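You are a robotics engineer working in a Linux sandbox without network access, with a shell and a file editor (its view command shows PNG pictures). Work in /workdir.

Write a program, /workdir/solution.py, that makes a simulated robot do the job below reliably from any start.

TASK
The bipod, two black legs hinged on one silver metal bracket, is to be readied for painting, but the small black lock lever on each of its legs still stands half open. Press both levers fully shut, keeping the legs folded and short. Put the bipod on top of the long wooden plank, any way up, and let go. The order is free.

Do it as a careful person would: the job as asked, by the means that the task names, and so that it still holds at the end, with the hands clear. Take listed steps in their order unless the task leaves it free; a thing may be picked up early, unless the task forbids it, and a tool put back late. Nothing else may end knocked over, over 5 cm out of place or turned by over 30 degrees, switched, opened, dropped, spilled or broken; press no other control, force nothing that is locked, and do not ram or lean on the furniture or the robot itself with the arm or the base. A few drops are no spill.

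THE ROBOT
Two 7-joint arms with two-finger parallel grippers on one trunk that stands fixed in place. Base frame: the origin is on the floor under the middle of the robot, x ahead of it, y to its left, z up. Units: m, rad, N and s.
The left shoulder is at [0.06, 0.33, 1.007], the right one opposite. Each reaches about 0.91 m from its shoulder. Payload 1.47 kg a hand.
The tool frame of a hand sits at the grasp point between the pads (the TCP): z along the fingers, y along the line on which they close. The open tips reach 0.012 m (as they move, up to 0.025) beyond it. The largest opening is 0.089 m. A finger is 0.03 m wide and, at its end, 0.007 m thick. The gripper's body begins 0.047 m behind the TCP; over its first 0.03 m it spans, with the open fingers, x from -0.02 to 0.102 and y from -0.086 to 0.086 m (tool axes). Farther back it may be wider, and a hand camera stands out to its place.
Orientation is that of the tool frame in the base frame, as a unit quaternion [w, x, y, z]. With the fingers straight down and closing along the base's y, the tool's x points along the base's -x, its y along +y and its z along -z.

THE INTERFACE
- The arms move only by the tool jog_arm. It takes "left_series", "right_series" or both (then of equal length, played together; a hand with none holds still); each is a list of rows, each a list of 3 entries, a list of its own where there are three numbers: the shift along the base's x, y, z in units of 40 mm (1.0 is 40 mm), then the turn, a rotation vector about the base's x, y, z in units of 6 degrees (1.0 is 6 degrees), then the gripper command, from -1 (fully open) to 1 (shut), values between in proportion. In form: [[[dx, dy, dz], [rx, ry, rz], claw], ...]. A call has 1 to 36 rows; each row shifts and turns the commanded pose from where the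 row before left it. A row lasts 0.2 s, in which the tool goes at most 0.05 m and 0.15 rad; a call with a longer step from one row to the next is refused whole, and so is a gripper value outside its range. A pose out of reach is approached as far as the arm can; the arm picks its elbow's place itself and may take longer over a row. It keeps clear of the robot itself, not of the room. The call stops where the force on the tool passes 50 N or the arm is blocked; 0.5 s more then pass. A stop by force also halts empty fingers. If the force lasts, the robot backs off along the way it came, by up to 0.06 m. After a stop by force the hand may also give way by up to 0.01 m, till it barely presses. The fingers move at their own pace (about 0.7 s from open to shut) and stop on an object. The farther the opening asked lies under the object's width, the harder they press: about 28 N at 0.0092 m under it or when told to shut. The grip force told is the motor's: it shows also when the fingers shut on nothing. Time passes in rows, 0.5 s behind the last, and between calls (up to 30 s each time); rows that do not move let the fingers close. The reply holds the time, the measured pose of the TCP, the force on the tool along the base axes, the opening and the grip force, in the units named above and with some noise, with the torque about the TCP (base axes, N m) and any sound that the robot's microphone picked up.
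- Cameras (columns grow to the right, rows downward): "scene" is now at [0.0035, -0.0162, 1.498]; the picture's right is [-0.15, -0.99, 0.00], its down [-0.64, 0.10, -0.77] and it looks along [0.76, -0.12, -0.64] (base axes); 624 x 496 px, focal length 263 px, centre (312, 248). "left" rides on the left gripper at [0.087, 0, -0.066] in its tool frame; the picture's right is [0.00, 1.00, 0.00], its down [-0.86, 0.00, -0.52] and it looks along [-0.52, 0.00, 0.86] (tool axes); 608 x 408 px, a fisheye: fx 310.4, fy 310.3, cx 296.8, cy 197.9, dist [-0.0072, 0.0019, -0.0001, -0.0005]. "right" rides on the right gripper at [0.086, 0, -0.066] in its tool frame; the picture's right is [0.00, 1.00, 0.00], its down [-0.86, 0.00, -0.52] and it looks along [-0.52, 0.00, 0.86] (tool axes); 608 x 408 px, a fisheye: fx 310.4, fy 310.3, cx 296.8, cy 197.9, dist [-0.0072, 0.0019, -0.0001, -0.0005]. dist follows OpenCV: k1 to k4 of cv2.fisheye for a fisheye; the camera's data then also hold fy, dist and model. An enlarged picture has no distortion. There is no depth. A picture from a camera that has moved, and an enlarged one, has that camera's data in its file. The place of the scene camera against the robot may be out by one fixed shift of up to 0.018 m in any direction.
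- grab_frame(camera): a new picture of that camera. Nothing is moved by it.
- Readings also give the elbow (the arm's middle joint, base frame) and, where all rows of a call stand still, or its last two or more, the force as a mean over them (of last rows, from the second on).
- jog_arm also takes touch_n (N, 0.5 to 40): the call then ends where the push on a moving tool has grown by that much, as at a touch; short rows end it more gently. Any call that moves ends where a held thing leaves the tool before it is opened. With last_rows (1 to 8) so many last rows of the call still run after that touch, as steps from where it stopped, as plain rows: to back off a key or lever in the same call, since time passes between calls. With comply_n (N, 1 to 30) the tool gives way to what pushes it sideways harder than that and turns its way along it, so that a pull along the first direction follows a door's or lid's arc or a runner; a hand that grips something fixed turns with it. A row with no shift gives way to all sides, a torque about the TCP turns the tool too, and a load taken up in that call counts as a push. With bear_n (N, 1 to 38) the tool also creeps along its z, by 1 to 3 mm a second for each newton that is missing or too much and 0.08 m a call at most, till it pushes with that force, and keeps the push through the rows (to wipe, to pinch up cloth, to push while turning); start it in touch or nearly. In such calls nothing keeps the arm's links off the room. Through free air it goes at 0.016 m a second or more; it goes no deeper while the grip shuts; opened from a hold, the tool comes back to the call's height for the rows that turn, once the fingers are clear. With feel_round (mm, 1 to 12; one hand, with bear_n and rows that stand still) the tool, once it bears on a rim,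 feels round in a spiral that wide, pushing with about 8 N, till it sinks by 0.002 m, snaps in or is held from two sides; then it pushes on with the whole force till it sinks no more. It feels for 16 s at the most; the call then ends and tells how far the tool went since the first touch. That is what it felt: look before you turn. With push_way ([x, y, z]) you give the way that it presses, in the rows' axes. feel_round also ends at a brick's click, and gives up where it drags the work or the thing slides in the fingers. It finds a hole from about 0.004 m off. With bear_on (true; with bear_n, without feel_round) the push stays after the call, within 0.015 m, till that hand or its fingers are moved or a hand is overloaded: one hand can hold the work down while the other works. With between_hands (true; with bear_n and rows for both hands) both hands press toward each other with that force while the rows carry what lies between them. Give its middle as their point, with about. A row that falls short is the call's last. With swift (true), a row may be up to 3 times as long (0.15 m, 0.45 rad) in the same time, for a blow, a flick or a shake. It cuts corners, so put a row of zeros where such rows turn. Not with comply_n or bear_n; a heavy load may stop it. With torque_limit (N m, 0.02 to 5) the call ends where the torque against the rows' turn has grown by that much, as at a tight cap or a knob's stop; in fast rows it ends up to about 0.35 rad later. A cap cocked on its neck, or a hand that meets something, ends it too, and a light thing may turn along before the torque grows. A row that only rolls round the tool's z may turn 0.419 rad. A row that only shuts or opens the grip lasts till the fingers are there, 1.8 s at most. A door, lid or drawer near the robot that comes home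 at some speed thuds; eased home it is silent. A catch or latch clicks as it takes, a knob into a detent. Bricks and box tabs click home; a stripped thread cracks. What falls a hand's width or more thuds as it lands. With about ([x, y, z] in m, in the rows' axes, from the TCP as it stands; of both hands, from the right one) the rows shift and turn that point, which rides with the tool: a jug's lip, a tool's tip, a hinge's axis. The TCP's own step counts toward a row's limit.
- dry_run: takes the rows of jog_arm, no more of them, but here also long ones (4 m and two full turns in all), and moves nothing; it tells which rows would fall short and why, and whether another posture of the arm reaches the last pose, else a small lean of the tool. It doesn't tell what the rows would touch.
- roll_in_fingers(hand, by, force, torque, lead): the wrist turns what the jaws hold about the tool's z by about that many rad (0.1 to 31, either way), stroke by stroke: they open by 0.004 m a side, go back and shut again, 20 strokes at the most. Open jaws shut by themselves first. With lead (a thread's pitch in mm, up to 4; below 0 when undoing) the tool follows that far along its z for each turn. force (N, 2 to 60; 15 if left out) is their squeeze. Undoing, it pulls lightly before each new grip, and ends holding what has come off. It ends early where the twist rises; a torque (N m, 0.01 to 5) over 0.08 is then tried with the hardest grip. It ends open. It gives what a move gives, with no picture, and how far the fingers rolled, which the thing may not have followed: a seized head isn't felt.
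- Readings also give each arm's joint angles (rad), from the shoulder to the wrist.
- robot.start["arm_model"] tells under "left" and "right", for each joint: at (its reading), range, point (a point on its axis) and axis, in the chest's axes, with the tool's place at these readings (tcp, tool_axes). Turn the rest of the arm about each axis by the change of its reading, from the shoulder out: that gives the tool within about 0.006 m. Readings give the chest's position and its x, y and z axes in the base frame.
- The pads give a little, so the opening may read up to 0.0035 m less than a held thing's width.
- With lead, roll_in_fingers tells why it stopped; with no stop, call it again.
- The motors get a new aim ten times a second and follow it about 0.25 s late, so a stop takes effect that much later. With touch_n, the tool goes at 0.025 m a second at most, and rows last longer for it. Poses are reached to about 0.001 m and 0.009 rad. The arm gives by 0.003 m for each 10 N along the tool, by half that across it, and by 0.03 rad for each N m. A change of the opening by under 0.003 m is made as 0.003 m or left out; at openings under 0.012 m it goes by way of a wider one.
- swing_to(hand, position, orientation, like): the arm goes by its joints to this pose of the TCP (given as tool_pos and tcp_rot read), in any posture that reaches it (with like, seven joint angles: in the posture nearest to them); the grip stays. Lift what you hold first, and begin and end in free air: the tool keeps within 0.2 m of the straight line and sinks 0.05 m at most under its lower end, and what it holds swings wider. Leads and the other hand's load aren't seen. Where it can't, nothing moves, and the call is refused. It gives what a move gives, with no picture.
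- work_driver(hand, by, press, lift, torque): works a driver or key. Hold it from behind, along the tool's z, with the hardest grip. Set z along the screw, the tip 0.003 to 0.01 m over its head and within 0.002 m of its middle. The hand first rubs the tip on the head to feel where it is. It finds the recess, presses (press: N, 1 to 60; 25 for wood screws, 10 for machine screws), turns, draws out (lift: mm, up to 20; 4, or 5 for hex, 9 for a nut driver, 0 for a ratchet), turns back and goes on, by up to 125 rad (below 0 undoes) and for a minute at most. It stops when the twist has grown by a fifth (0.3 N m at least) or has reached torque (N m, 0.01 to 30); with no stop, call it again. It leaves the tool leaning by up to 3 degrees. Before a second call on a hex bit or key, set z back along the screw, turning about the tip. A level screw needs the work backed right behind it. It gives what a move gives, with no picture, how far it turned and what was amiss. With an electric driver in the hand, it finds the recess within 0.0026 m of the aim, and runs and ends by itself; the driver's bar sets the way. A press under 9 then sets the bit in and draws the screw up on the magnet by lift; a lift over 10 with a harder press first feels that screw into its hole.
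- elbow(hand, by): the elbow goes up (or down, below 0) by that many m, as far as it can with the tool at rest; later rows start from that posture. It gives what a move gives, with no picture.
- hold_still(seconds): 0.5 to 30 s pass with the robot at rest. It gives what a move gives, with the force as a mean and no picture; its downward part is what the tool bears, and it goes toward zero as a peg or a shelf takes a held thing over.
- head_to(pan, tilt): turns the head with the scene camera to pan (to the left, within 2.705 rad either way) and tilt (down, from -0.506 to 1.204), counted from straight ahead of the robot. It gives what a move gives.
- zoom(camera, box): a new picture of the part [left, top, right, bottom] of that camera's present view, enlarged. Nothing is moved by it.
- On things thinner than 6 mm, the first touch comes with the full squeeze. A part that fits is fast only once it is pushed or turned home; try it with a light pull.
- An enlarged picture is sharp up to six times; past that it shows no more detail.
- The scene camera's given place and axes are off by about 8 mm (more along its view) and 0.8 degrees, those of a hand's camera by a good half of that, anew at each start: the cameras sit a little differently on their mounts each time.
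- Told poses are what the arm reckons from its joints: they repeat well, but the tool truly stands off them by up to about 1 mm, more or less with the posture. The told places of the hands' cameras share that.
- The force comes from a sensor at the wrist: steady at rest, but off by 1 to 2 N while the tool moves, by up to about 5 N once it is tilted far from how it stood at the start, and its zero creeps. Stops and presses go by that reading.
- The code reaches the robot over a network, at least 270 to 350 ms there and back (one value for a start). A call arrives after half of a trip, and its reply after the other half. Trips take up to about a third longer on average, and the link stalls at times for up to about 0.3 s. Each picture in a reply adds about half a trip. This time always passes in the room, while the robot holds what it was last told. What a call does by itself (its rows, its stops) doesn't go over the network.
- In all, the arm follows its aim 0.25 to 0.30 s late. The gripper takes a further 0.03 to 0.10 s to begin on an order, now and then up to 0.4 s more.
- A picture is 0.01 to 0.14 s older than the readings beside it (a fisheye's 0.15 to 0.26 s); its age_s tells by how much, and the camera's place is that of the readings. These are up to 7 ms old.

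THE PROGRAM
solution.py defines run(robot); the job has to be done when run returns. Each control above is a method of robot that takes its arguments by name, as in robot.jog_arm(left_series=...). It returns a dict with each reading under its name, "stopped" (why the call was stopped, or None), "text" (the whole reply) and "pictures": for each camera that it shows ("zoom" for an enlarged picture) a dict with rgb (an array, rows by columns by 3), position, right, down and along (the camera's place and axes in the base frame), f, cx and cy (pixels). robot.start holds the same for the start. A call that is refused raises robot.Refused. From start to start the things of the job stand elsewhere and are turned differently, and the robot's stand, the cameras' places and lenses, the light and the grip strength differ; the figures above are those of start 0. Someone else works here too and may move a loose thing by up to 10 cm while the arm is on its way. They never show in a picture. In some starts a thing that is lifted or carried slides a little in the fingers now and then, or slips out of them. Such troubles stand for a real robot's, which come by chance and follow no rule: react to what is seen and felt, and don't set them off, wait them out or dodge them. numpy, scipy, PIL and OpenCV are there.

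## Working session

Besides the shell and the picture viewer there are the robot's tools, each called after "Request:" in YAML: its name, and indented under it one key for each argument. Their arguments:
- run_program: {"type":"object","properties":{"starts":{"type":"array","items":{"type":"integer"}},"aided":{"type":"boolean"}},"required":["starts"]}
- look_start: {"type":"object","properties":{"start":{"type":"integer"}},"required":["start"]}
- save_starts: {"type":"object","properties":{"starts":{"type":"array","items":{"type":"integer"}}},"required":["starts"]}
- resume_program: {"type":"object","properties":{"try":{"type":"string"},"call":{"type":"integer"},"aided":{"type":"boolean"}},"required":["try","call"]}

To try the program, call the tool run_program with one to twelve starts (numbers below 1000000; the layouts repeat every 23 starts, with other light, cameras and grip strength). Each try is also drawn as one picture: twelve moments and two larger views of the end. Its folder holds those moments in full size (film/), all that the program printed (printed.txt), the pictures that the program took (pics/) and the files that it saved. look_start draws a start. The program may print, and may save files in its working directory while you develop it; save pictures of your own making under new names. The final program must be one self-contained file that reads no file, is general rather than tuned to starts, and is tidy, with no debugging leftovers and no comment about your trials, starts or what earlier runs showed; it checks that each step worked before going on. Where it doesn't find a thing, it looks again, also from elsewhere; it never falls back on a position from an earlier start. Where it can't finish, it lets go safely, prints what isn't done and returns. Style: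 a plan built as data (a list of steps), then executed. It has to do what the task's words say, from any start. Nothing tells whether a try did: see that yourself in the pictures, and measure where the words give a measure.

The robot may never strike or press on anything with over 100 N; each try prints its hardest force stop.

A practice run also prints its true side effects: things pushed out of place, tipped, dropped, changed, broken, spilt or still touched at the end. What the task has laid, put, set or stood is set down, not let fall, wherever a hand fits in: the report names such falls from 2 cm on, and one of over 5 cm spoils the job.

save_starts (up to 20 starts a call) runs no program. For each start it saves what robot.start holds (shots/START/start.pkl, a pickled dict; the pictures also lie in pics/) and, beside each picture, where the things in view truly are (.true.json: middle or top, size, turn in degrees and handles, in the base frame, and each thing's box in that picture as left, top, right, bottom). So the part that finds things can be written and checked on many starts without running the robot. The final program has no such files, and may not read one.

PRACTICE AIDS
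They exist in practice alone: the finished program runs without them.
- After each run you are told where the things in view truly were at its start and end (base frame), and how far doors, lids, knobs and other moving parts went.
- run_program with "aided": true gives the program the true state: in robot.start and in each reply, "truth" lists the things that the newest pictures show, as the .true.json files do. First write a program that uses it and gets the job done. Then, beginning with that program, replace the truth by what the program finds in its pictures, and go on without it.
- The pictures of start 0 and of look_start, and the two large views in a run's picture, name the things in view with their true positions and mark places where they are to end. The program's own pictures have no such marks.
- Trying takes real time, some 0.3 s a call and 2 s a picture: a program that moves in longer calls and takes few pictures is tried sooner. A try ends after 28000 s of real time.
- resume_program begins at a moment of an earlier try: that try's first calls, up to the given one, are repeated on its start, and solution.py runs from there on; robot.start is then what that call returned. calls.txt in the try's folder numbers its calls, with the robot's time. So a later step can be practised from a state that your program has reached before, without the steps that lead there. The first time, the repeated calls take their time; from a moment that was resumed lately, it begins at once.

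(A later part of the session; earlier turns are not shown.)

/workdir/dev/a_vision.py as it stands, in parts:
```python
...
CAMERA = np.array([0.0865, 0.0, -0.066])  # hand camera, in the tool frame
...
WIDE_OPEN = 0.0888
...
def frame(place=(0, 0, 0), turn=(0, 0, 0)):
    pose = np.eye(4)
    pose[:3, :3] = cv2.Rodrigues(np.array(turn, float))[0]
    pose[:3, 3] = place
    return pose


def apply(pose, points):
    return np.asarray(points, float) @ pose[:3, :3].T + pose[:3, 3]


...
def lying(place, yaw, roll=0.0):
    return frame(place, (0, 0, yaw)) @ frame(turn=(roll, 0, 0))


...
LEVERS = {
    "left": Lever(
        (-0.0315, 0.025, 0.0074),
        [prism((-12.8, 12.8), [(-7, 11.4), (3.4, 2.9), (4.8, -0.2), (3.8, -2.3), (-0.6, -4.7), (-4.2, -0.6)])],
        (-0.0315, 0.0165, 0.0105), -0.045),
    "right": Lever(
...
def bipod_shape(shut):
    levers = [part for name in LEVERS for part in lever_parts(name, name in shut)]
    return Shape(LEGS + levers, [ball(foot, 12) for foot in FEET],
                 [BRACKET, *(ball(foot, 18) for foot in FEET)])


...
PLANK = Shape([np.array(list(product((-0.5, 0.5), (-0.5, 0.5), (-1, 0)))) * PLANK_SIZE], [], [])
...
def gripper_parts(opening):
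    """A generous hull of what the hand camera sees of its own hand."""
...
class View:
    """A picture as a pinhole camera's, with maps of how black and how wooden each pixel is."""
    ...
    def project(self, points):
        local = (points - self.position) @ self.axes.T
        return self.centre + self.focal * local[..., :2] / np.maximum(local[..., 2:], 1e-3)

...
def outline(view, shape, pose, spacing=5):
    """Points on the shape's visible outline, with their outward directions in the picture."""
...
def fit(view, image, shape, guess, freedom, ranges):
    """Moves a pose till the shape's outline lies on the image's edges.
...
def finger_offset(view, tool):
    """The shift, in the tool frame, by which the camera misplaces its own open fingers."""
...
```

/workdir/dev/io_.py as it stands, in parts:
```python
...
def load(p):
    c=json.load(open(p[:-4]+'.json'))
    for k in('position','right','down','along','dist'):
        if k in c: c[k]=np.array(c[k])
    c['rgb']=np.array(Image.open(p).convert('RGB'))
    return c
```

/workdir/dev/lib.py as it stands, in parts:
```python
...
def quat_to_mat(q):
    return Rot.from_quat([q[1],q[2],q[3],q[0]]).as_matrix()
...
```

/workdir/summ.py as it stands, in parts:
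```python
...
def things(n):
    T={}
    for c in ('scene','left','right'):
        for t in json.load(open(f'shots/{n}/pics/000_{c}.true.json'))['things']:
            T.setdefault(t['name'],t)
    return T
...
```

View /workdir/pics/a.png

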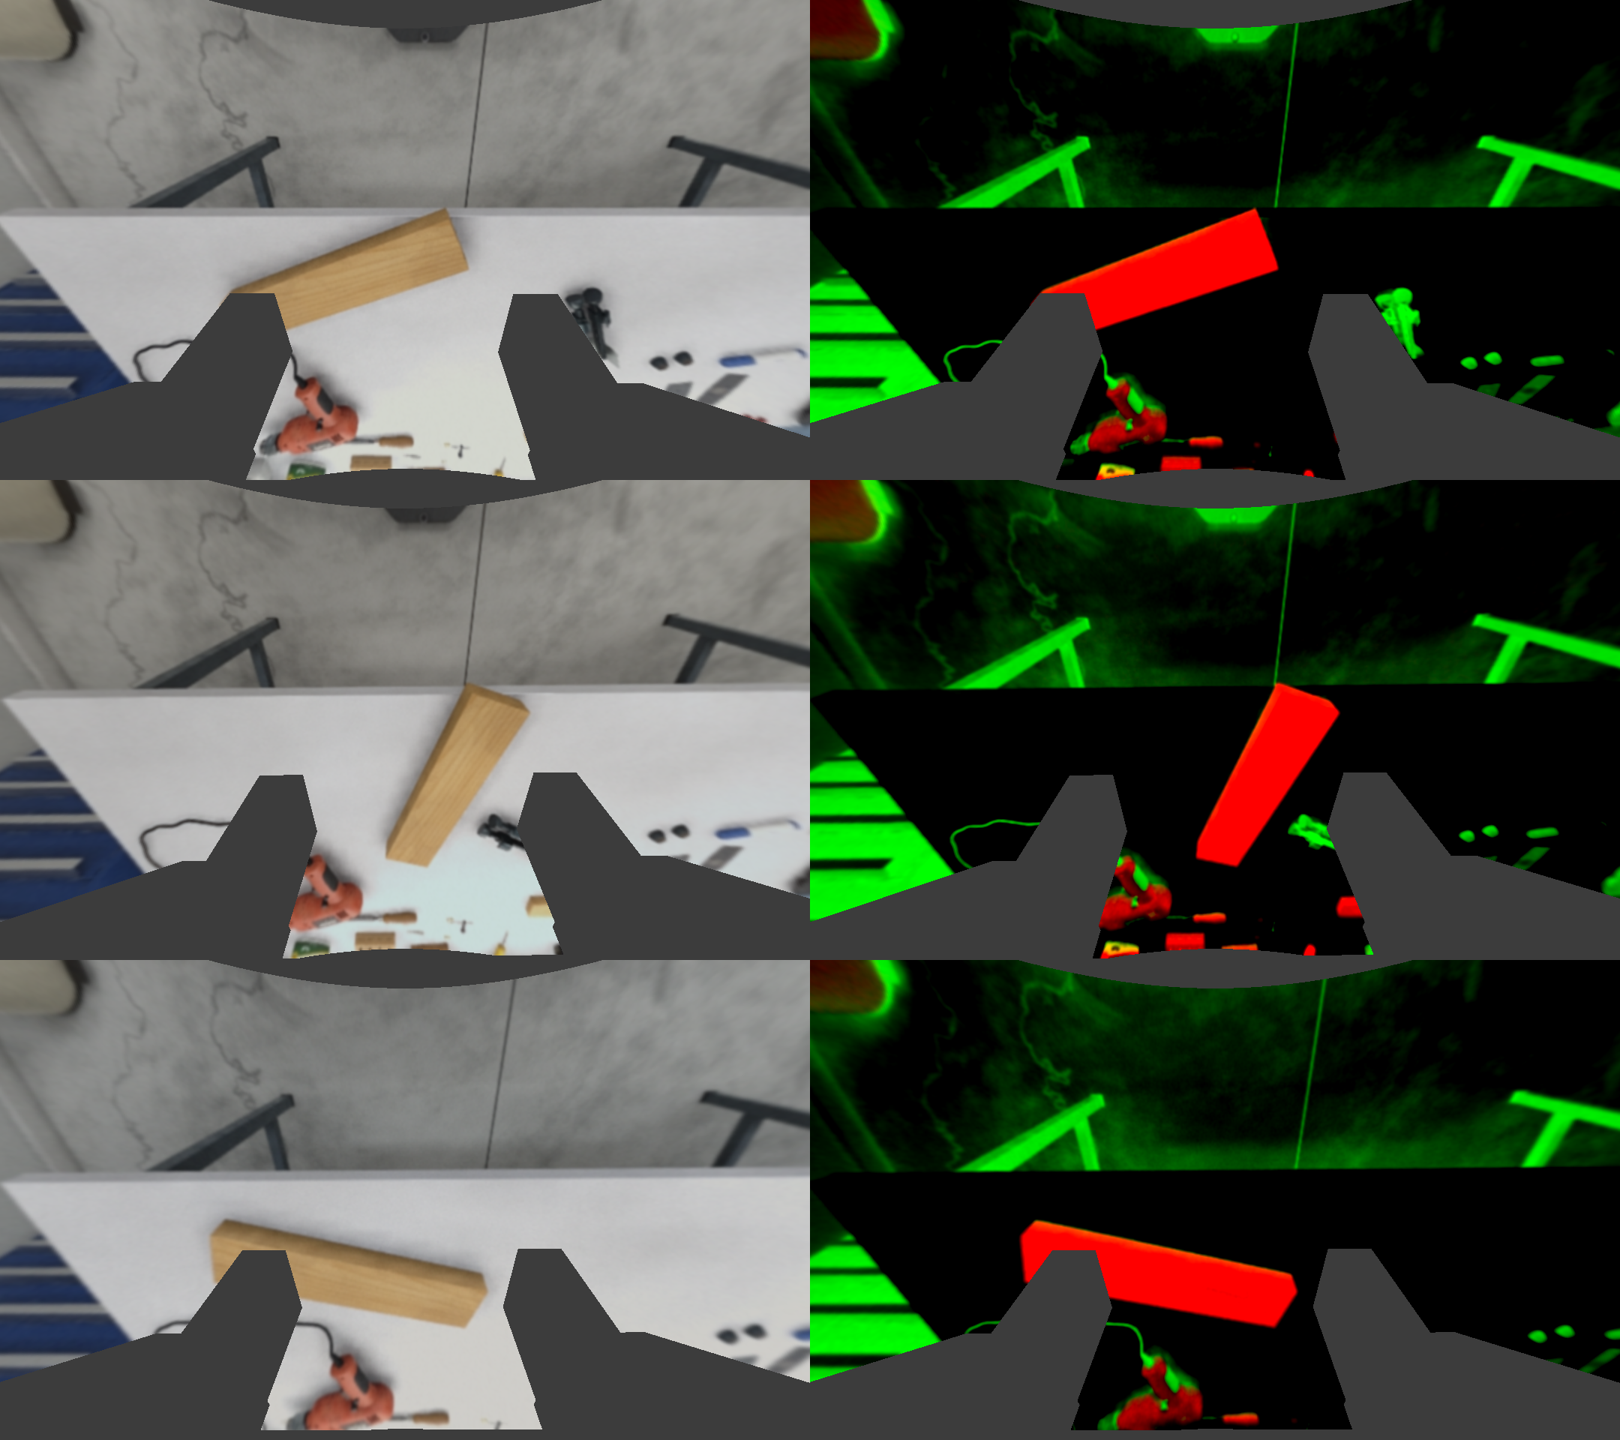

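```bash
cd /workdir && cat > dev/t_ov.py <<'E'
import sys,time,pickle; sys.path.insert(0,'/workdir/dev'); sys.path.insert(0,'/workdir')
from a_vision import *; from io_ import *; from summ import things
from lib import quat_to_mat
np.set_printoptions(precision=2,suppress=True,linewidth=170)
ims=[]
def draw(v,shape,poses,scale=3,pad=25):
    im=cv2.resize(np.nan_to_num(v.rgb*220,nan=60).clip(0,255).astype(np.uint8),None,fx=scale,fy=scale,interpolation=cv2.INTER_CUBIC)
    allp=[]
    for P,c in zip(poses,[(255,0,0),(0,200,0),(0,0,255)]):
        pts,_=outline(v,shape,P,spacing=3); px=(v.project(apply(P,pts))+0.5)*scale-0.5; allp.append(px)
        for q in px: cv2.circle(im,tuple(np.round(q*16).astype(int)),16,c,-1,cv2.LINE_AA,4)
    a=np.vstack(allp); lo=np.maximum(a.min(0).astype(int)-pad,0); hi=a.max(0).astype(int)+pad
    return im[lo[1]:hi[1],lo[0]:hi[0]]
def tile(ims,cols,size=(800,500)):
    out=[]
    for im in ims:
        s=min(size[0]/im.shape[1],size[1]/im.shape[0]); im=cv2.resize(im,None,fx=s,fy=s,interpolation=cv2.INTER_AREA if s<1 else cv2.INTER_CUBIC)
        c=np.zeros((size[1],size[0],3),np.uint8); c[:min(im.shape[0],size[1]),:min(im.shape[1],size[0])]=im[:size[1],:size[0]]; out.append(c)
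    while len(out)%cols: out.append(out[0]*0)
    return np.vstack([np.hstack(out[i:i+cols]) for i in range(0,len(out),cols)])
if __name__=='__main__':
  for n in (0,6,7):
    s=pickle.load(open(f'shots/{n}/start.pkl','rb')); T=things(n)
    print(T['length of timber'],T['bipod'])
    for h in('left','right'):
        tool=np.eye(4); tool[:3,:3]=quat_to_mat(s[h+'_tcp_rot']); tool[:3,3]=s[h+'_tool_pos']
        v=View(s['pictures'][h]); off,sc=finger_offset(v,tool)
        v=View(s['pictures'][h],tool@np.linalg.inv(off)@np.linalg.inv(tool),[apply(tool,p) for p in gripper_parts(WIDE_OPEN)])
        if h=='left':
            b=T['bipod']; P=lying([*b['centre'][:2],0.8],np.radians(b['yaw']))@frame((-0.073,0,0.015))
            ims.append(draw(v,bipod_shape(()),[P],6))
        else:
            b=T['length of timber']; P=lying([*b['centre'][:2],0.838],np.radians(b['yaw']))
            ims.append(draw(v,PLANK,[P]))
  Image.fromarray(tile(ims,2)).save('pics/a.png')
E
python3 dev/t_ov.py
```

```text
{'name': 'length of timber', 'centre': [0.582, -0.166, 0.819], 'size': [0.38, 0.089, 0.038], 'yaw': -67.0, 'tilt': 0, 'foot_top_z': [0.8, 0.838], 'box': [273, 256, 380, 324]} {'name': 'bipod', 'centre': [0.761, 0.29, 0.82], 'size': [0.056, 0.053, 0.04], 'yaw': 25.0, 'tilt': 0, 'foot_top_z': [0.8, 0.84], 'box': [190, 255, 208, 273]}
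{'name': 'length of timber', 'centre': [0.654, -0.008, 0.819], 'size': [0.38, 0.089, 0.038], 'yaw': -20.0, 'tilt': 0, 'foot_top_z': [0.8, 0.838], 'box': [341, 238, 409, 319]} {'name': 'bipod', 'centre': [0.832, 0.216, 0.82], 'size': [0.056, 0.053, 0.04], 'yaw': 58.0, 'tilt': 0, 'foot_top_z': [0.8, 0.84], 'box': [322, 217, 340, 234]}
{'name': 'length of timber', 'centre': [0.682, -0.172, 0.819], 'size': [0.38, 0.089, 0.038], 'yaw': -106.0, 'tilt': 0, 'foot_top_z': [0.8, 0.838], 'box': [283, 178, 421, 226]} {'name': 'bipod', 'centre': [0.871, 0.17, 0.82], 'size': [0.056, 0.053, 0.04], 'yaw': -112.0, 'tilt': 0, 'foot_top_z': [0.8, 0.84], 'box': [224, 155, 248, 176]}
```

View /workdir/pics/a.png

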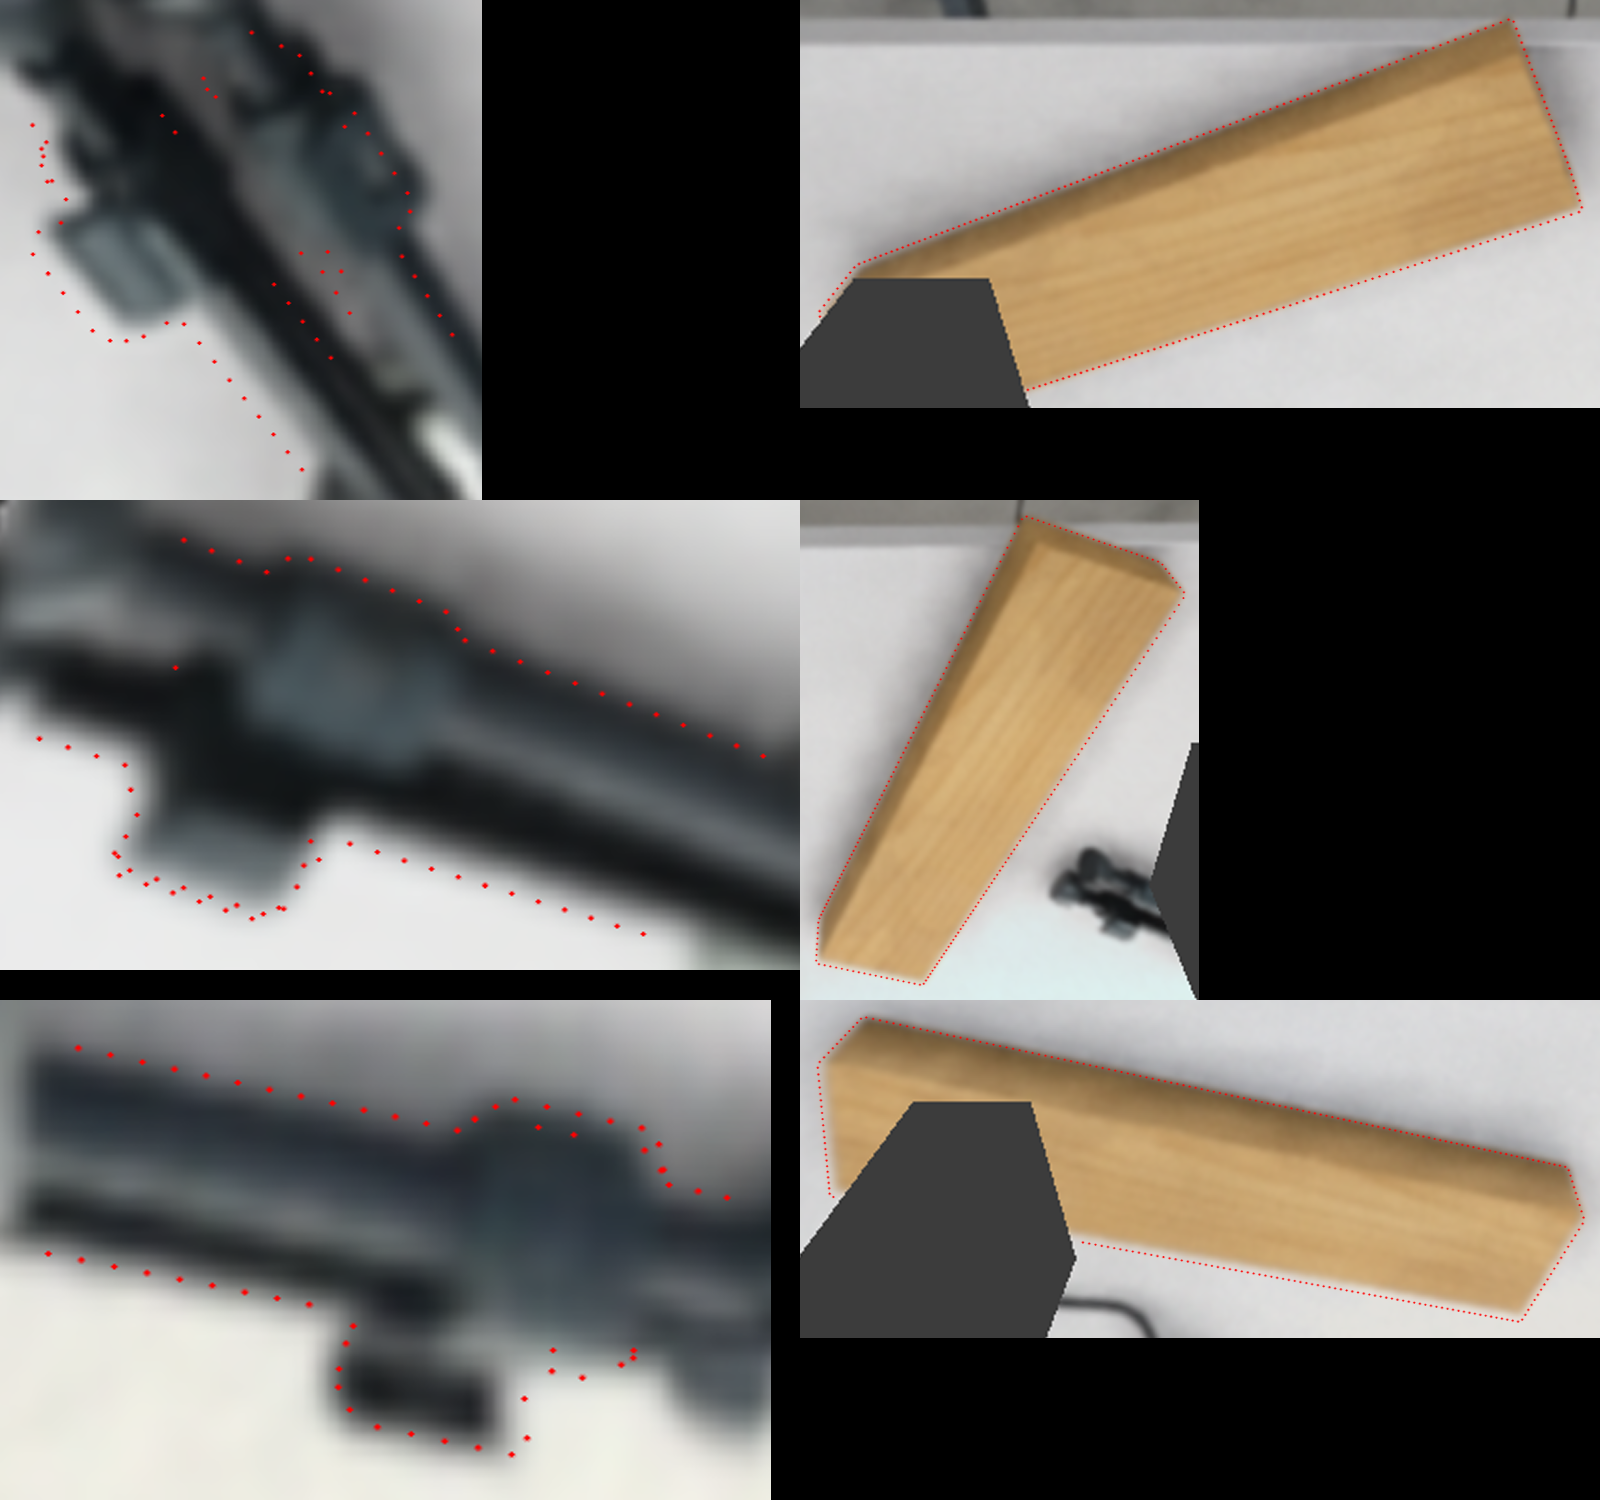

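```bash
cd /workdir && grep -n "snap" runs/005_start11/printed.txt | cut -c1-420; ls runs/005_start11/pics | tr '\n' ' '; sed -n 1,200p dev/mfit.py | head -60
```

```text
6:  snap [0.579, 0.4207, 0.8988] [-0.002, 0.964, 0.001, 0.267] 0.0887 [('left leg lock lever', 45.0, None, [0.641, 0.262, 0.825]), ('right leg lock lever', 45.0, None, [0.665, 0.229, 0.833]), ('bipod', 42.0, 0, [0.734, 0.314, 0.82]), ('left bipod leg', -0.1, None, [0.676, 0.279, 0.814]), ('left inner leg tube', -0.0, None, [0.67, 0.273, 0.814]), ('right bipod leg', -0.1, None, [0.69, 0.257, 0.817]), ('right inner leg
8:  snap [0.5792, 0.4207, 0.8991] [-0.002, 0.964, 0.001, 0.267] 0.0 [('left leg lock lever', 45.0, None, [0.641, 0.262, 0.825]), ('right leg lock lever', 45.0, None, [0.665, 0.229, 0.833]), ('bipod', 42.0, 0, [0.734, 0.314, 0.82]), ('left bipod leg', -0.1, None, [0.676, 0.279, 0.814]), ('left inner leg tube', -0.0, None, [0.67, 0.273, 0.814]), ('right bipod leg', -0.1, None, [0.69, 0.257, 0.817]), ('right inner leg t
11:  snap [0.6178, 0.2681, 0.9091] [-0.001, 0.964, 0.0, 0.266] 0.0887 [('left leg lock lever', 45.0, None, [0.641, 0.262, 0.825]), ('right leg lock lever', 45.0, None, [0.665, 0.229, 0.833]), ('bipod', 42.0, 0, [0.734, 0.314, 0.82]), ('left inner leg tube', -0.0, None, [0.67, 0.273, 0.814]), ('left bipod leg', -0.1, None, [0.676, 0.279, 0.814]), ('right inner leg tube', -0.0, None, [0.684, 0.251, 0.816]), ('right bip
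13:  snap [0.6558, 0.2432, 0.8859] [0.001, 0.934, 0.356, -0.001] 0.0887 [('left leg lock lever', 45.0, None, [0.641, 0.262, 0.825]), ('right leg lock lever', 45.0, None, [0.665, 0.229, 0.833]), ('bipod', 42.0, 0, [0.734, 0.314, 0.82]), ('right inner leg tube', -0.0, None, [0.684, 0.251, 0.816]), ('right bipod leg', -0.1, None, [0.69, 0.257, 0.817]), ('left inner leg tube', -0.0, None, [0.67, 0.273, 0.814]), ('left bi
15:  snap [0.6288, 0.2726, 0.8844] [0.002, 0.933, 0.361, 0.003] 0.0887 [('left leg lock lever', 45.0, None, [0.641, 0.262, 0.825]), ('right leg lock lever', 45.0, None, [0.665, 0.229, 0.833]), ('bipod', 42.0, 0, [0.734, 0.314, 0.82]), ('left inner leg tube', -0.0, None, [0.67, 0.273, 0.814]), ('left bipod leg', -0.1, None, [0.676, 0.279, 0.814]), ('right inner leg tube', -0.0, None, [0.684, 0.251, 0.816]), ('right bi
17:  snap [0.6833, 0.2147, 0.885] [-0.004, 0.934, 0.358, -0.002] 0.0887 [('left leg lock lever', 45.0, None, [0.641, 0.262, 0.825]), ('right leg lock lever', 45.0, None, [0.665, 0.229, 0.833]), ('bipod', 42.0, 0, [0.734, 0.314, 0.82]), ('right inner leg tube', -0.0, None, [0.684, 0.251, 0.816]), ('right bipod leg', -0.1, None, [0.69, 0.257, 0.817]), ('left inner leg tube', -0.0, None, [0.67, 0.273, 0.814]), ('left bi
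27:  snap [0.6557, 0.2439, 0.8849] [-0.001, 0.934, 0.358, 0.001] 0.0887 [('left leg lock lever', -0.0, None, [0.642, 0.262, 0.823]), ('right leg lock lever', -0.0, None, [0.665, 0.229, 0.828]), ('bipod', 42.0, 0, [0.734, 0.315, 0.82]), ('right inner leg tube', -0.0, None, [0.684, 0.252, 0.816]), ('right bipod leg', -0.1, None, [0.691, 0.258, 0.817]), ('left inner leg tube', -0.0, None, [0.67, 0.274, 0.814]), ('left b
29:  snap [0.6291, 0.2735, 0.8856] [0.003, 0.932, 0.362, -0.002] 0.0887 [('left leg lock lever', -0.0, None, [0.642, 0.262, 0.823]), ('right leg lock lever', -0.0, None, [0.665, 0.229, 0.828]), ('bipod', 42.0, 0, [0.734, 0.315, 0.82]), ('left inner leg tube', -0.0, None, [0.67, 0.274, 0.814]), ('left bipod leg', -0.1, None, [0.676, 0.28, 0.814]), ('right inner leg tube', -0.0, None, [0.684, 0.252, 0.816]), ('right bi
31:  snap [0.6827, 0.2129, 0.8837] [-0.002, 0.934, 0.358, -0.001] 0.0887 [('left leg lock lever', -0.0, None, [0.642, 0.262, 0.823]), ('right leg lock lever', -0.0, None, [0.665, 0.229, 0.828]), ('bipod', 42.0, 0, [0.734, 0.315, 0.82]), ('right inner leg tube', -0.0, None, [0.684, 0.252, 0.816]), ('right bipod leg', -0.1, None, [0.691, 0.258, 0.817]), ('left inner leg tube', -0.0, None, [0.67, 0.274, 0.814]), ('left 
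33:  snap [0.649, 0.2391, 0.9195] [-0.093, 0.9, 0.344, 0.252] 0.0887 [('left leg lock lever', -0.0, None, [0.642, 0.262, 0.823]), ('right leg lock lever', -0.0, None, [0.665, 0.229, 0.828]), ('bipod', 42.0, 0, [0.734, 0.315, 0.82]), ('right inner leg tube', -0.0, None, [0.684, 0.252, 0.816]), ('right bipod leg', -0.1, None, [0.691, 0.258, 0.817]), ('left inner leg tube', -0.0, None, [0.67, 0.274, 0.814]), ('left bipo
35:  snap [0.6895, 0.2513, 0.9247] [-0.002, 0.914, -0.406, 0.001] 0.0887 [('left leg lock lever', -0.0, None, [0.642, 0.262, 0.823]), ('right leg lock lever', -0.0, None, [0.665, 0.229, 0.828]), ('bipod', 42.0, 0, [0.734, 0.315, 0.82]), ('right bipod leg', -0.1, None, [0.691, 0.258, 0.817]), ('right inner leg tube', -0.0, None, [0.684, 0.252, 0.816]), ('left bipod leg', -0.1, None, [0.676, 0.28, 0.814]), ('left inner
37:  snap [0.6509, 0.2941, 0.9193] [0.107, 0.88, -0.394, 0.245] 0.0887 [('left leg lock lever', -0.0, None, [0.642, 0.262, 0.823]), ('right leg lock lever', -0.0, None, [0.665, 0.229, 0.828]), ('bipod', 42.0, 0, [0.734, 0.315, 0.82]), ('left bipod leg', -0.1, None, [0.676, 0.28, 0.814]), ('left inner leg tube', -0.0, None, [0.67, 0.274, 0.814]), ('right bipod leg', -0.1, None, [0.691, 0.258, 0.817]), ('right inner le
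39:  snap [0.6676, 0.2747, 0.9248] [0.003, 0.406, 0.914, 0.0] 0.0887 [('left leg lock lever', -0.0, None, [0.642, 0.262, 0.823]), ('right leg lock lever', -0.0, None, [0.665, 0.229, 0.828]), ('bipod', 42.0, 0, [0.734, 0.315, 0.82]), ('left bipod leg', -0.1, None, [0.676, 0.28, 0.814]), ('left inner leg tube', -0.0, None, [0.67, 0.274, 0.814]), ('right bipod leg', -0.1, None, [0.691, 0.258, 0.817]), ('right inner leg 
41:  snap [0.6737, 0.2641, 0.9269] [0.001, 0.994, -0.033, 0.102] 0.0887 [('left leg lock lever', -0.0, None, [0.642, 0.262, 0.823]), ('right leg lock lever', -0.0, None, [0.665, 0.229, 0.828]), ('bipod', 42.0, 0, [0.734, 0.315, 0.82]), ('right bipod leg', -0.1, None, [0.691, 0.258, 0.817]), ('right inner leg tube', -0.0, None, [0.684, 0.252, 0.816]), ('left inner leg tube', -0.0, None, [0.67, 0.274, 0.814]), ('left b
43:  snap [0.6775, 0.2606, 0.9274] [-0.066, 0.718, 0.689, 0.074] 0.0887 [('left leg lock lever', -0.0, None, [0.642, 0.262, 0.823]), ('right leg lock lever', -0.0, None, [0.665, 0.229, 0.828]), ('bipod', 42.0, 0, [0.734, 0.315, 0.82]), ('right bipod leg', -0.1, None, [0.691, 0.258, 0.817]), ('right inner leg tube', -0.0, None, [0.684, 0.252, 0.816]), ('left inner leg tube', -0.0, None, [0.67, 0.274, 0.814]), ('left b
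46:  snap [0.689, 0.2751, 0.8284] [0.0, 0.934, 0.357, -0.001] 0.0667 [('left leg lock lever', -0.0, None, [0.642, 0.262, 0.823]), ('right leg lock lever', -0.0, None, [0.665, 0.229, 0.828]), ('bipod', 42.0, 0, [0.734, 0.315, 0.82]), ('left bipod leg', -0.1, None, [0.676, 0.28, 0.814]), ('right bipod leg', -0.1, None, [0.691, 0.258, 0.817]), ('left inner leg tube', -0.0, None, [0.67, 0.274, 0.814]), ('right inner leg 
48:  snap [0.6895, 0.2751, 0.8295] [-0.001, 0.934, 0.357, 0.0] 0.0368 [('left leg lock lever', -0.0, None, [0.643, 0.261, 0.823]), ('right leg lock lever', -0.0, None, [0.664, 0.231, 0.828]), ('bipod', 42.0, 2, [0.734, 0.315, 0.821]), ('right bipod leg', -3.0, None, [0.69, 0.259, 0.817]), ('left bipod leg', -2.8, None, [0.677, 0.28, 0.815]), ('left inner leg tube', -0.0, None, [0.671, 0.274, 0.814]), ('right inner le
51:  snap [0.6883, 0.2753, 0.875] [0.0, 0.934, 0.357, 0.0] 0.0368 [('left leg lock lever', -0.0, None, [0.642, 0.261, 0.869]), ('right leg lock lever', -0.0, None, [0.663, 0.231, 0.874]), ('bipod', 42.0, 2, [0.733, 0.315, 0.867]), ('right bipod leg', -3.0, None, [0.689, 0.26, 0.863]), ('left bipod leg', -2.9, None, [0.676, 0.28, 0.861]), ('left inner leg tube', 0.0, None, [0.67, 0.274, 0.86]), ('right inner leg tube'
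78:  snap [0.6893, 0.2748, 0.92] [-0.001, 0.933, 0.361, -0.001] 0.0887 [('left leg lock lever', -0.0, None, [0.652, 0.257, 0.823]), ('right leg lock lever', -0.0, None, [0.676, 0.227, 0.828]), ('bipod', 45.0, 0, [0.74, 0.316, 0.82]), ('right bipod leg', -0.7, None, [0.7, 0.257, 0.817]), ('left bipod leg', -0.7, None, [0.685, 0.277, 0.814]), ('right inner leg tube', 0.0, None, [0.694, 0.25, 0.816]), ('left inner leg t
000_left.json 000_left.png 000_right.json 000_right.png 000_scene.json 000_scene.png 005_scene.json 005_scene.png 006_zoom.json 006_zoom.png 008_left.json 008_left.png 011_left.json 011_left.png 012_zoom.json 012_zoom.png 014_left.json 014_left.png 015_zoom.json 015_zoom.png 019_zoom.json 019_zoom.png 022_zoom.json 022_zoom.png 024_zoom.json 024_zoom.png 026_zoom.json 026_zoom.png 039_zoom.json 039_zoom.png 042_zoom.json 042_zoom.png 044_zoom.json 044_zoom.png 046_zoom.json 046_zoom.png 049_zoom.json 049_zoom.png 052_zoom.json 052_zoom.png 055_zoom.json 055_zoom.png 058_zoom.json 058_zoom.png 060_zoom.json 060_zoom.png 064_zoom.json 064_zoom.png 066_zoom.json 066_zoom.png 070_zoom.json 070_zoom.png 071_left.json 071_left.png 076_zoom.json 076_zoom.png import sys; sys.path.insert(0,'/workdir/dev')
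from vis import *; from io_ import *
from lib import quat_to_mat
import pickle,re
np.set_printoptions(precision=1,suppress=True,linewidth=170)
P0={
'tube':[(-7.3,-5),(-3.8,8.5),(3.5,7.8),(6.5,2.8),(4,-7.5),(-2,-9)],
'collar':[(-10.5,-6),(-6.3,11.3),(4,9.8),(7.8,3.3),(5,-8.5),(-2.5,-10)],
'inner':[(-6,-4),(-3.5,7),(2,6.3),(4.5,2.3),(2.5,-6)],
'tube_s':[5,-94],'collar_s':[-94,-122],'inner_s':[-122,-140],
'Lo':[4.1,11.8,15,1.4,-2],'Ro':[-0.6,-11.7,15,-2.3,1.4],
'Llev':[(-7.7,10.3),(-1.6,6.3),(3.5,3),(4.7,0),(3.4,-2.7),(0,-4.2),(-4.4,-0.3)],'Llev_s':[-90.4,-116.5],'Lpiv':[24.5,22],
'RlevA':[(0,0),(1,3.2),(-2,5.2),(-6.5,6),(-8,2.3),(-2,-1)],'RlevB':[(-6.5,6),(-9,5.6),(-12.3,4.3),(-13,2),(-8,2.3)],'Rlev_s':[-94.5,-119.8],'Rpiv':[-12,30],
'Rfin':[(-7.5,23.5),(-7.5,35),(-11,33.5),(-11,26)],'Rfin_s':[-95,-118],
'Rcatch':[(-24.7,17.5),(-23,19),(-21,10),(-23,10)],'Rcatch_s':[-95,-119],
'Lfin':[(6.8,26.5),(11,24),(11,22),(7,22)],'Lfin_s':[-91,-114],
}
keys=list(P0); sizes=[np.size(P0[k]) for k in keys]; x0=np.concatenate([np.ravel(P0[k]) for k in keys]).astype(float)
def unpack(x):
    o=0;D={}
    for k,n in zip(keys,sizes): D[k]=x[o:o+n].reshape(np.shape(P0[k])); o+=n
    return D
def prism(s,poly): return np.array([(x,y,z) for x in s for y,z in poly])
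def rot(poly,a): c,s=np.cos(a),np.sin(a); return np.array(poly)@np.array([[c,s],[-s,c]])
def build(x,shut):
    D=unpack(x); parts=[]
    for side,o in((1,D['Lo']),(-1,D['Ro'])):
        for n in('tube','collar','inner'):
            p=prism(D[n+'_s'],D[n]); p[:,1]*=side
            p[:,1:]-=p[:,:1]*o[3:]/100; parts.append(p+o[:3])
    a=np.radians(45)*shut
    parts.append(prism(D['Llev_s'],rot(D['Llev'],a)+D['Lpiv']))
    for n in 'AB': parts.append(prism(D['Rlev_s'],rot(D['Rlev'+n],a)+D['Rpiv']))
    for n in('Rfin','Rcatch','Lfin'): parts.append(prism(D[n+'_s'],D[n]))
    return [p/1000 for p in parts]
def ball(c,r):
    g=np.array([(x,y,z) for x in(-1,0,1) for y in(-1,0,1) for z in(-1,0,1) if x or y or z],float)
    return (np.array(c)+r*g/np.linalg.norm(g,axis=1)[:,None])/1000
COV=[prism([-31,20],[(-16,0),(16,0),(27,40),(-26,40)])/1000,ball((-149.6,13.3,13),19),ball((-153.8,-15.3,15),19)]
Z3=[load(p) for p in sorted(glob.glob('runs/003_start11/pics/*zoom.png'))]
Z5=[load(p) for p in sorted(glob.glob('runs/005_start11/pics/*zoom.png'))]
data=[(c,0) for c in Z3[1:]]+[(c,0) for c in Z5[3:7]]+[(c,1) for c in Z5[7:16]]
views=[View(c) for c,_ in data]
def camfix(v,c,he):
    A=np.array([c['right'],c['down'],c['along']]).T
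    v.position=c['position']+A@he[:3]/1000; v.axes=(A@Rotation.from_rotvec(he[3:6]/200).as_matrix()).T
POSE=frame((0.734,0.314,0.8),(0,0,np.radians(42)))
nm=len(x0); nv=len(data)
x=np.r_[x0,np.load('dev/he11.npy')*np.array([1000]*3+[200]*3),np.zeros(3),np.zeros(3*nv)]
xp=np.r_[x0,np.zeros(9+3*nv)]
sig=np.r_[np.full(nm,0.6),np.full(3,4),np.full(3,2),np.full(3,1.),np.full(3*nv,0.4)]
def pose(x,i):
    e=x[nm+6:nm+9]*data[i][1]; d=x[nm+9+3*i:nm+12+3*i]
    return POSE@frame(np.r_[e[:2],0]/1000+d/1000,(0,0,e[2]/100))
if __name__=='__main__':
  for it,radius in enumerate((8,6,4,3,3,3,3,3,3,3)):
    if it in(4,7): xp[:nm]=x[:nm]
    obs=[]
    for i,(v,(c,shut)) in enumerate(zip(views,data)):
        camfix(v,c,x[nm:nm+6])
```

```bash
cd /workdir && cat > dev/t_lin.py <<'E'
import sys,time,pickle,re; sys.path.insert(0,'/workdir/dev'); sys.path.insert(0,'/workdir')
from a_vision import *; from io_ import *; from summ import things
from lib import quat_to_mat
np.set_printoptions(precision=1,suppress=True,linewidth=170)
def cues(v,g):
    lin=np.maximum(v.rgb,0)**g
    r,gr,b=np.moveaxis(lin,-1,0)
    return 1-np.minimum(r,1.0), (r-b)*2
def T4(p,q):
    t=np.eye(4); t[:3,:3]=quat_to_mat(q); t[:3,3]=p; return t
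Z5=[load(p) for p in sorted(glob.glob('runs/005_start11/pics/*zoom.png'))][1:]
tools=[T4(*[json.loads(a) for a in re.findall(r'\[[^\]]*\]',l)[:2]]) for l in open('runs/005_start11/printed.txt') if 'snap' in l]
for g in (0,1,1.6,2.2):
    E=[];B=[];O=[]
    for n in range(12):
        s=pickle.load(open(f'shots/{n}/start.pkl','rb')); T=things(n)
        for h in('left','right'):
            tool=T4(s[h+'_tool_pos'],s[h+'_tcp_rot'])
            v=View(s['pictures'][h])
            if g: v.black,_=cues(v,g)
            off,sc=finger_offset(v,tool); O.append(np.r_[(apply(off,CAMERA)-CAMERA)*1000,sc*100])
            if n==11 and h=='left': off11=off
            v=View(s['pictures'][h],tool@np.linalg.inv(off)@np.linalg.inv(tool),[apply(tool,p) for p in gripper_parts(WIDE_OPEN)])
            if g: v.black,v.wood=cues(v,g)
            if h=='left' and n not in(1,3,5,9):
                b=T['bipod']; P=lying([*b['centre'][:2],0.8],np.radians(b['yaw']))@frame((-0.073,0,0.015))
                p,sc=fit(v,v.black,bipod_shape(()),P,(0.02,0.02,0.01,0.02,0.01,0.2),(0.008,0.005,0.003,0.002,0.0014)); B.append(np.r_[(p-P)[:3,3]*1000,sc*100])
            elif h=='right':
                b=T['length of timber']; P=lying([*b['centre'][:2],0.838],np.radians(b['yaw']))
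                p,sc=fit(v,v.wood,PLANK,P,(0.03,0.03,0.01,0.01,0.005,0.2),(0.025,0.015,0.008,0.004,0.003)); E.append(np.r_[(p-P)[:3,3]*1000,sc*100])
    print('gamma',g,'fingers',np.mean(O,0),'plank',np.mean(E,0),np.std(E,0),'bipod',np.mean(B,0),np.std(B,0))
    v=View(Z5[0]); 
    if g: v.black,_=cues(v,g)
    off,sc=finger_offset(v,tools[0]); print('  zoom cal',(apply(off,CAMERA)-CAMERA)*1000,np.degrees(Rotation.from_matrix(off[:3,:3]).as_rotvec())*10,sc,'fisheye cal',(apply(off11,CAMERA)-CAMERA)*1000,np.degrees(Rotation.from_matrix(off11[:3,:3]).as_rotvec())*10)
    P=lying([0.734,0.314,0.8],np.radians(42))@frame((-0.073,0,0.015)); Z=[]
    for i in range(2,15):
        tool=tools[i]; v=View(Z5[i],tool@np.linalg.inv(off)@np.linalg.inv(tool),[apply(tool,p) for p in gripper_parts(WIDE_OPEN)])
        if g: v.black,_=cues(v,g)
        p,sc=fit(v,v.black,bipod_shape(() if i<6 else LEVERS),P,(0.02,0.02,0.01,0.02,0.01,0.2),(0.008,0.005,0.003,0.002,0.0014))
        Z.append(np.r_[(np.linalg.inv(P)@p)[:3,3]*1000,sc*100])
    print('  zoom',np.mean(Z,0),np.std(Z,0))
E
python3 dev/t_lin.py
```

```text
gamma 0 fingers [ 0.   0.4  1.8 97.2] plank [ 5.2  0.8 -7.9 98.7] [2.8 1.5 2.6 1.4] bipod [ 11.5  -1.6 -10.7  80.8] [5.9 2.8 2.7 8.5]
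  zoom cal [-4.8 -1.3  6.7] [-1.   0.8 -1.4] 1.0 fisheye cal [-4.8 -2.6  7.4] [-1.9 -1.2 -0.8]
  zoom [ 0.5  0.7 -0.2 95.2] [0.5 0.4 0.8 3.4]
gamma 1 fingers [-0.1  0.5  1.9 97.1] plank [ 3.7  0.4 -4.2 99.7] [1.7 0.9 1.8 0.6] bipod [ 2.4  0.5 -1.  86.9] [3.9 1.7 2.4 8. ]
  zoom cal [-4.9 -1.2  6.8] [-0.6  1.6 -1. ] 1.0 fisheye cal [-5.1 -2.3  7.4] [-1.2  1.4 -0.1]
  zoom [ 0.4  0.7  0.  90.4] [0.5 0.5 0.7 7.5]
gamma 1.6 fingers [-0.   0.5  2.  96.2] plank [ 2.  -0.1 -2.  99.2] [1.1 1.  1.3 1.3] bipod [-5.4  1.7  4.7 86.7] [2.3 1.9 1.9 8.5]
  zoom cal [-4.9 -1.1  6.8] [-0.4  1.6 -0.8] 1.0 fisheye cal [-5.  -2.2  7.5] [-0.7  1.6  0.5]
  zoom [ 0.6  0.7  0.7 85.5] [0.5 0.4 0.7 7.7]
gamma 2.2 fingers [ 0.1  0.4  2.2 95.1] plank [ 5.6  1.6 -4.6 90. ] [ 8.7  4.1 10.2 14.5] bipod [-11.5   2.8   9.   84.9] [ 3.2  2.4  2.2 10.8]
  zoom cal [-4.8 -1.1  6.9] [-0.3  1.5 -0.8] 1.0 fisheye cal [-4.9 -2.2  7.6] [-0.7  1.4  0.5]
  zoom [ 0.8  0.8  1.3 71.7] [ 0.5  0.4  0.6 11.7]
```

```bash
cd /workdir && python3 mont.py pics/a.png 3 $(ls runs/005_start11/pics/{019,046,049,052,055,058,060,064,070}_zoom.png) && cat mont.py
```

```text
import sys
from PIL import Image
out=sys.argv[1]; cols=int(sys.argv[2]); ims=[Image.open(p).convert('RGB') for p in sys.argv[3:]]
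w=max(i.width for i in ims); h=max(i.height for i in ims); rows=-(-len(ims)//cols)
W=Image.new('RGB',(w*cols,h*rows))
for k,i in enumerate(ims): W.paste(i,(w*(k%cols),h*(k//cols)))
W.save(out)
```

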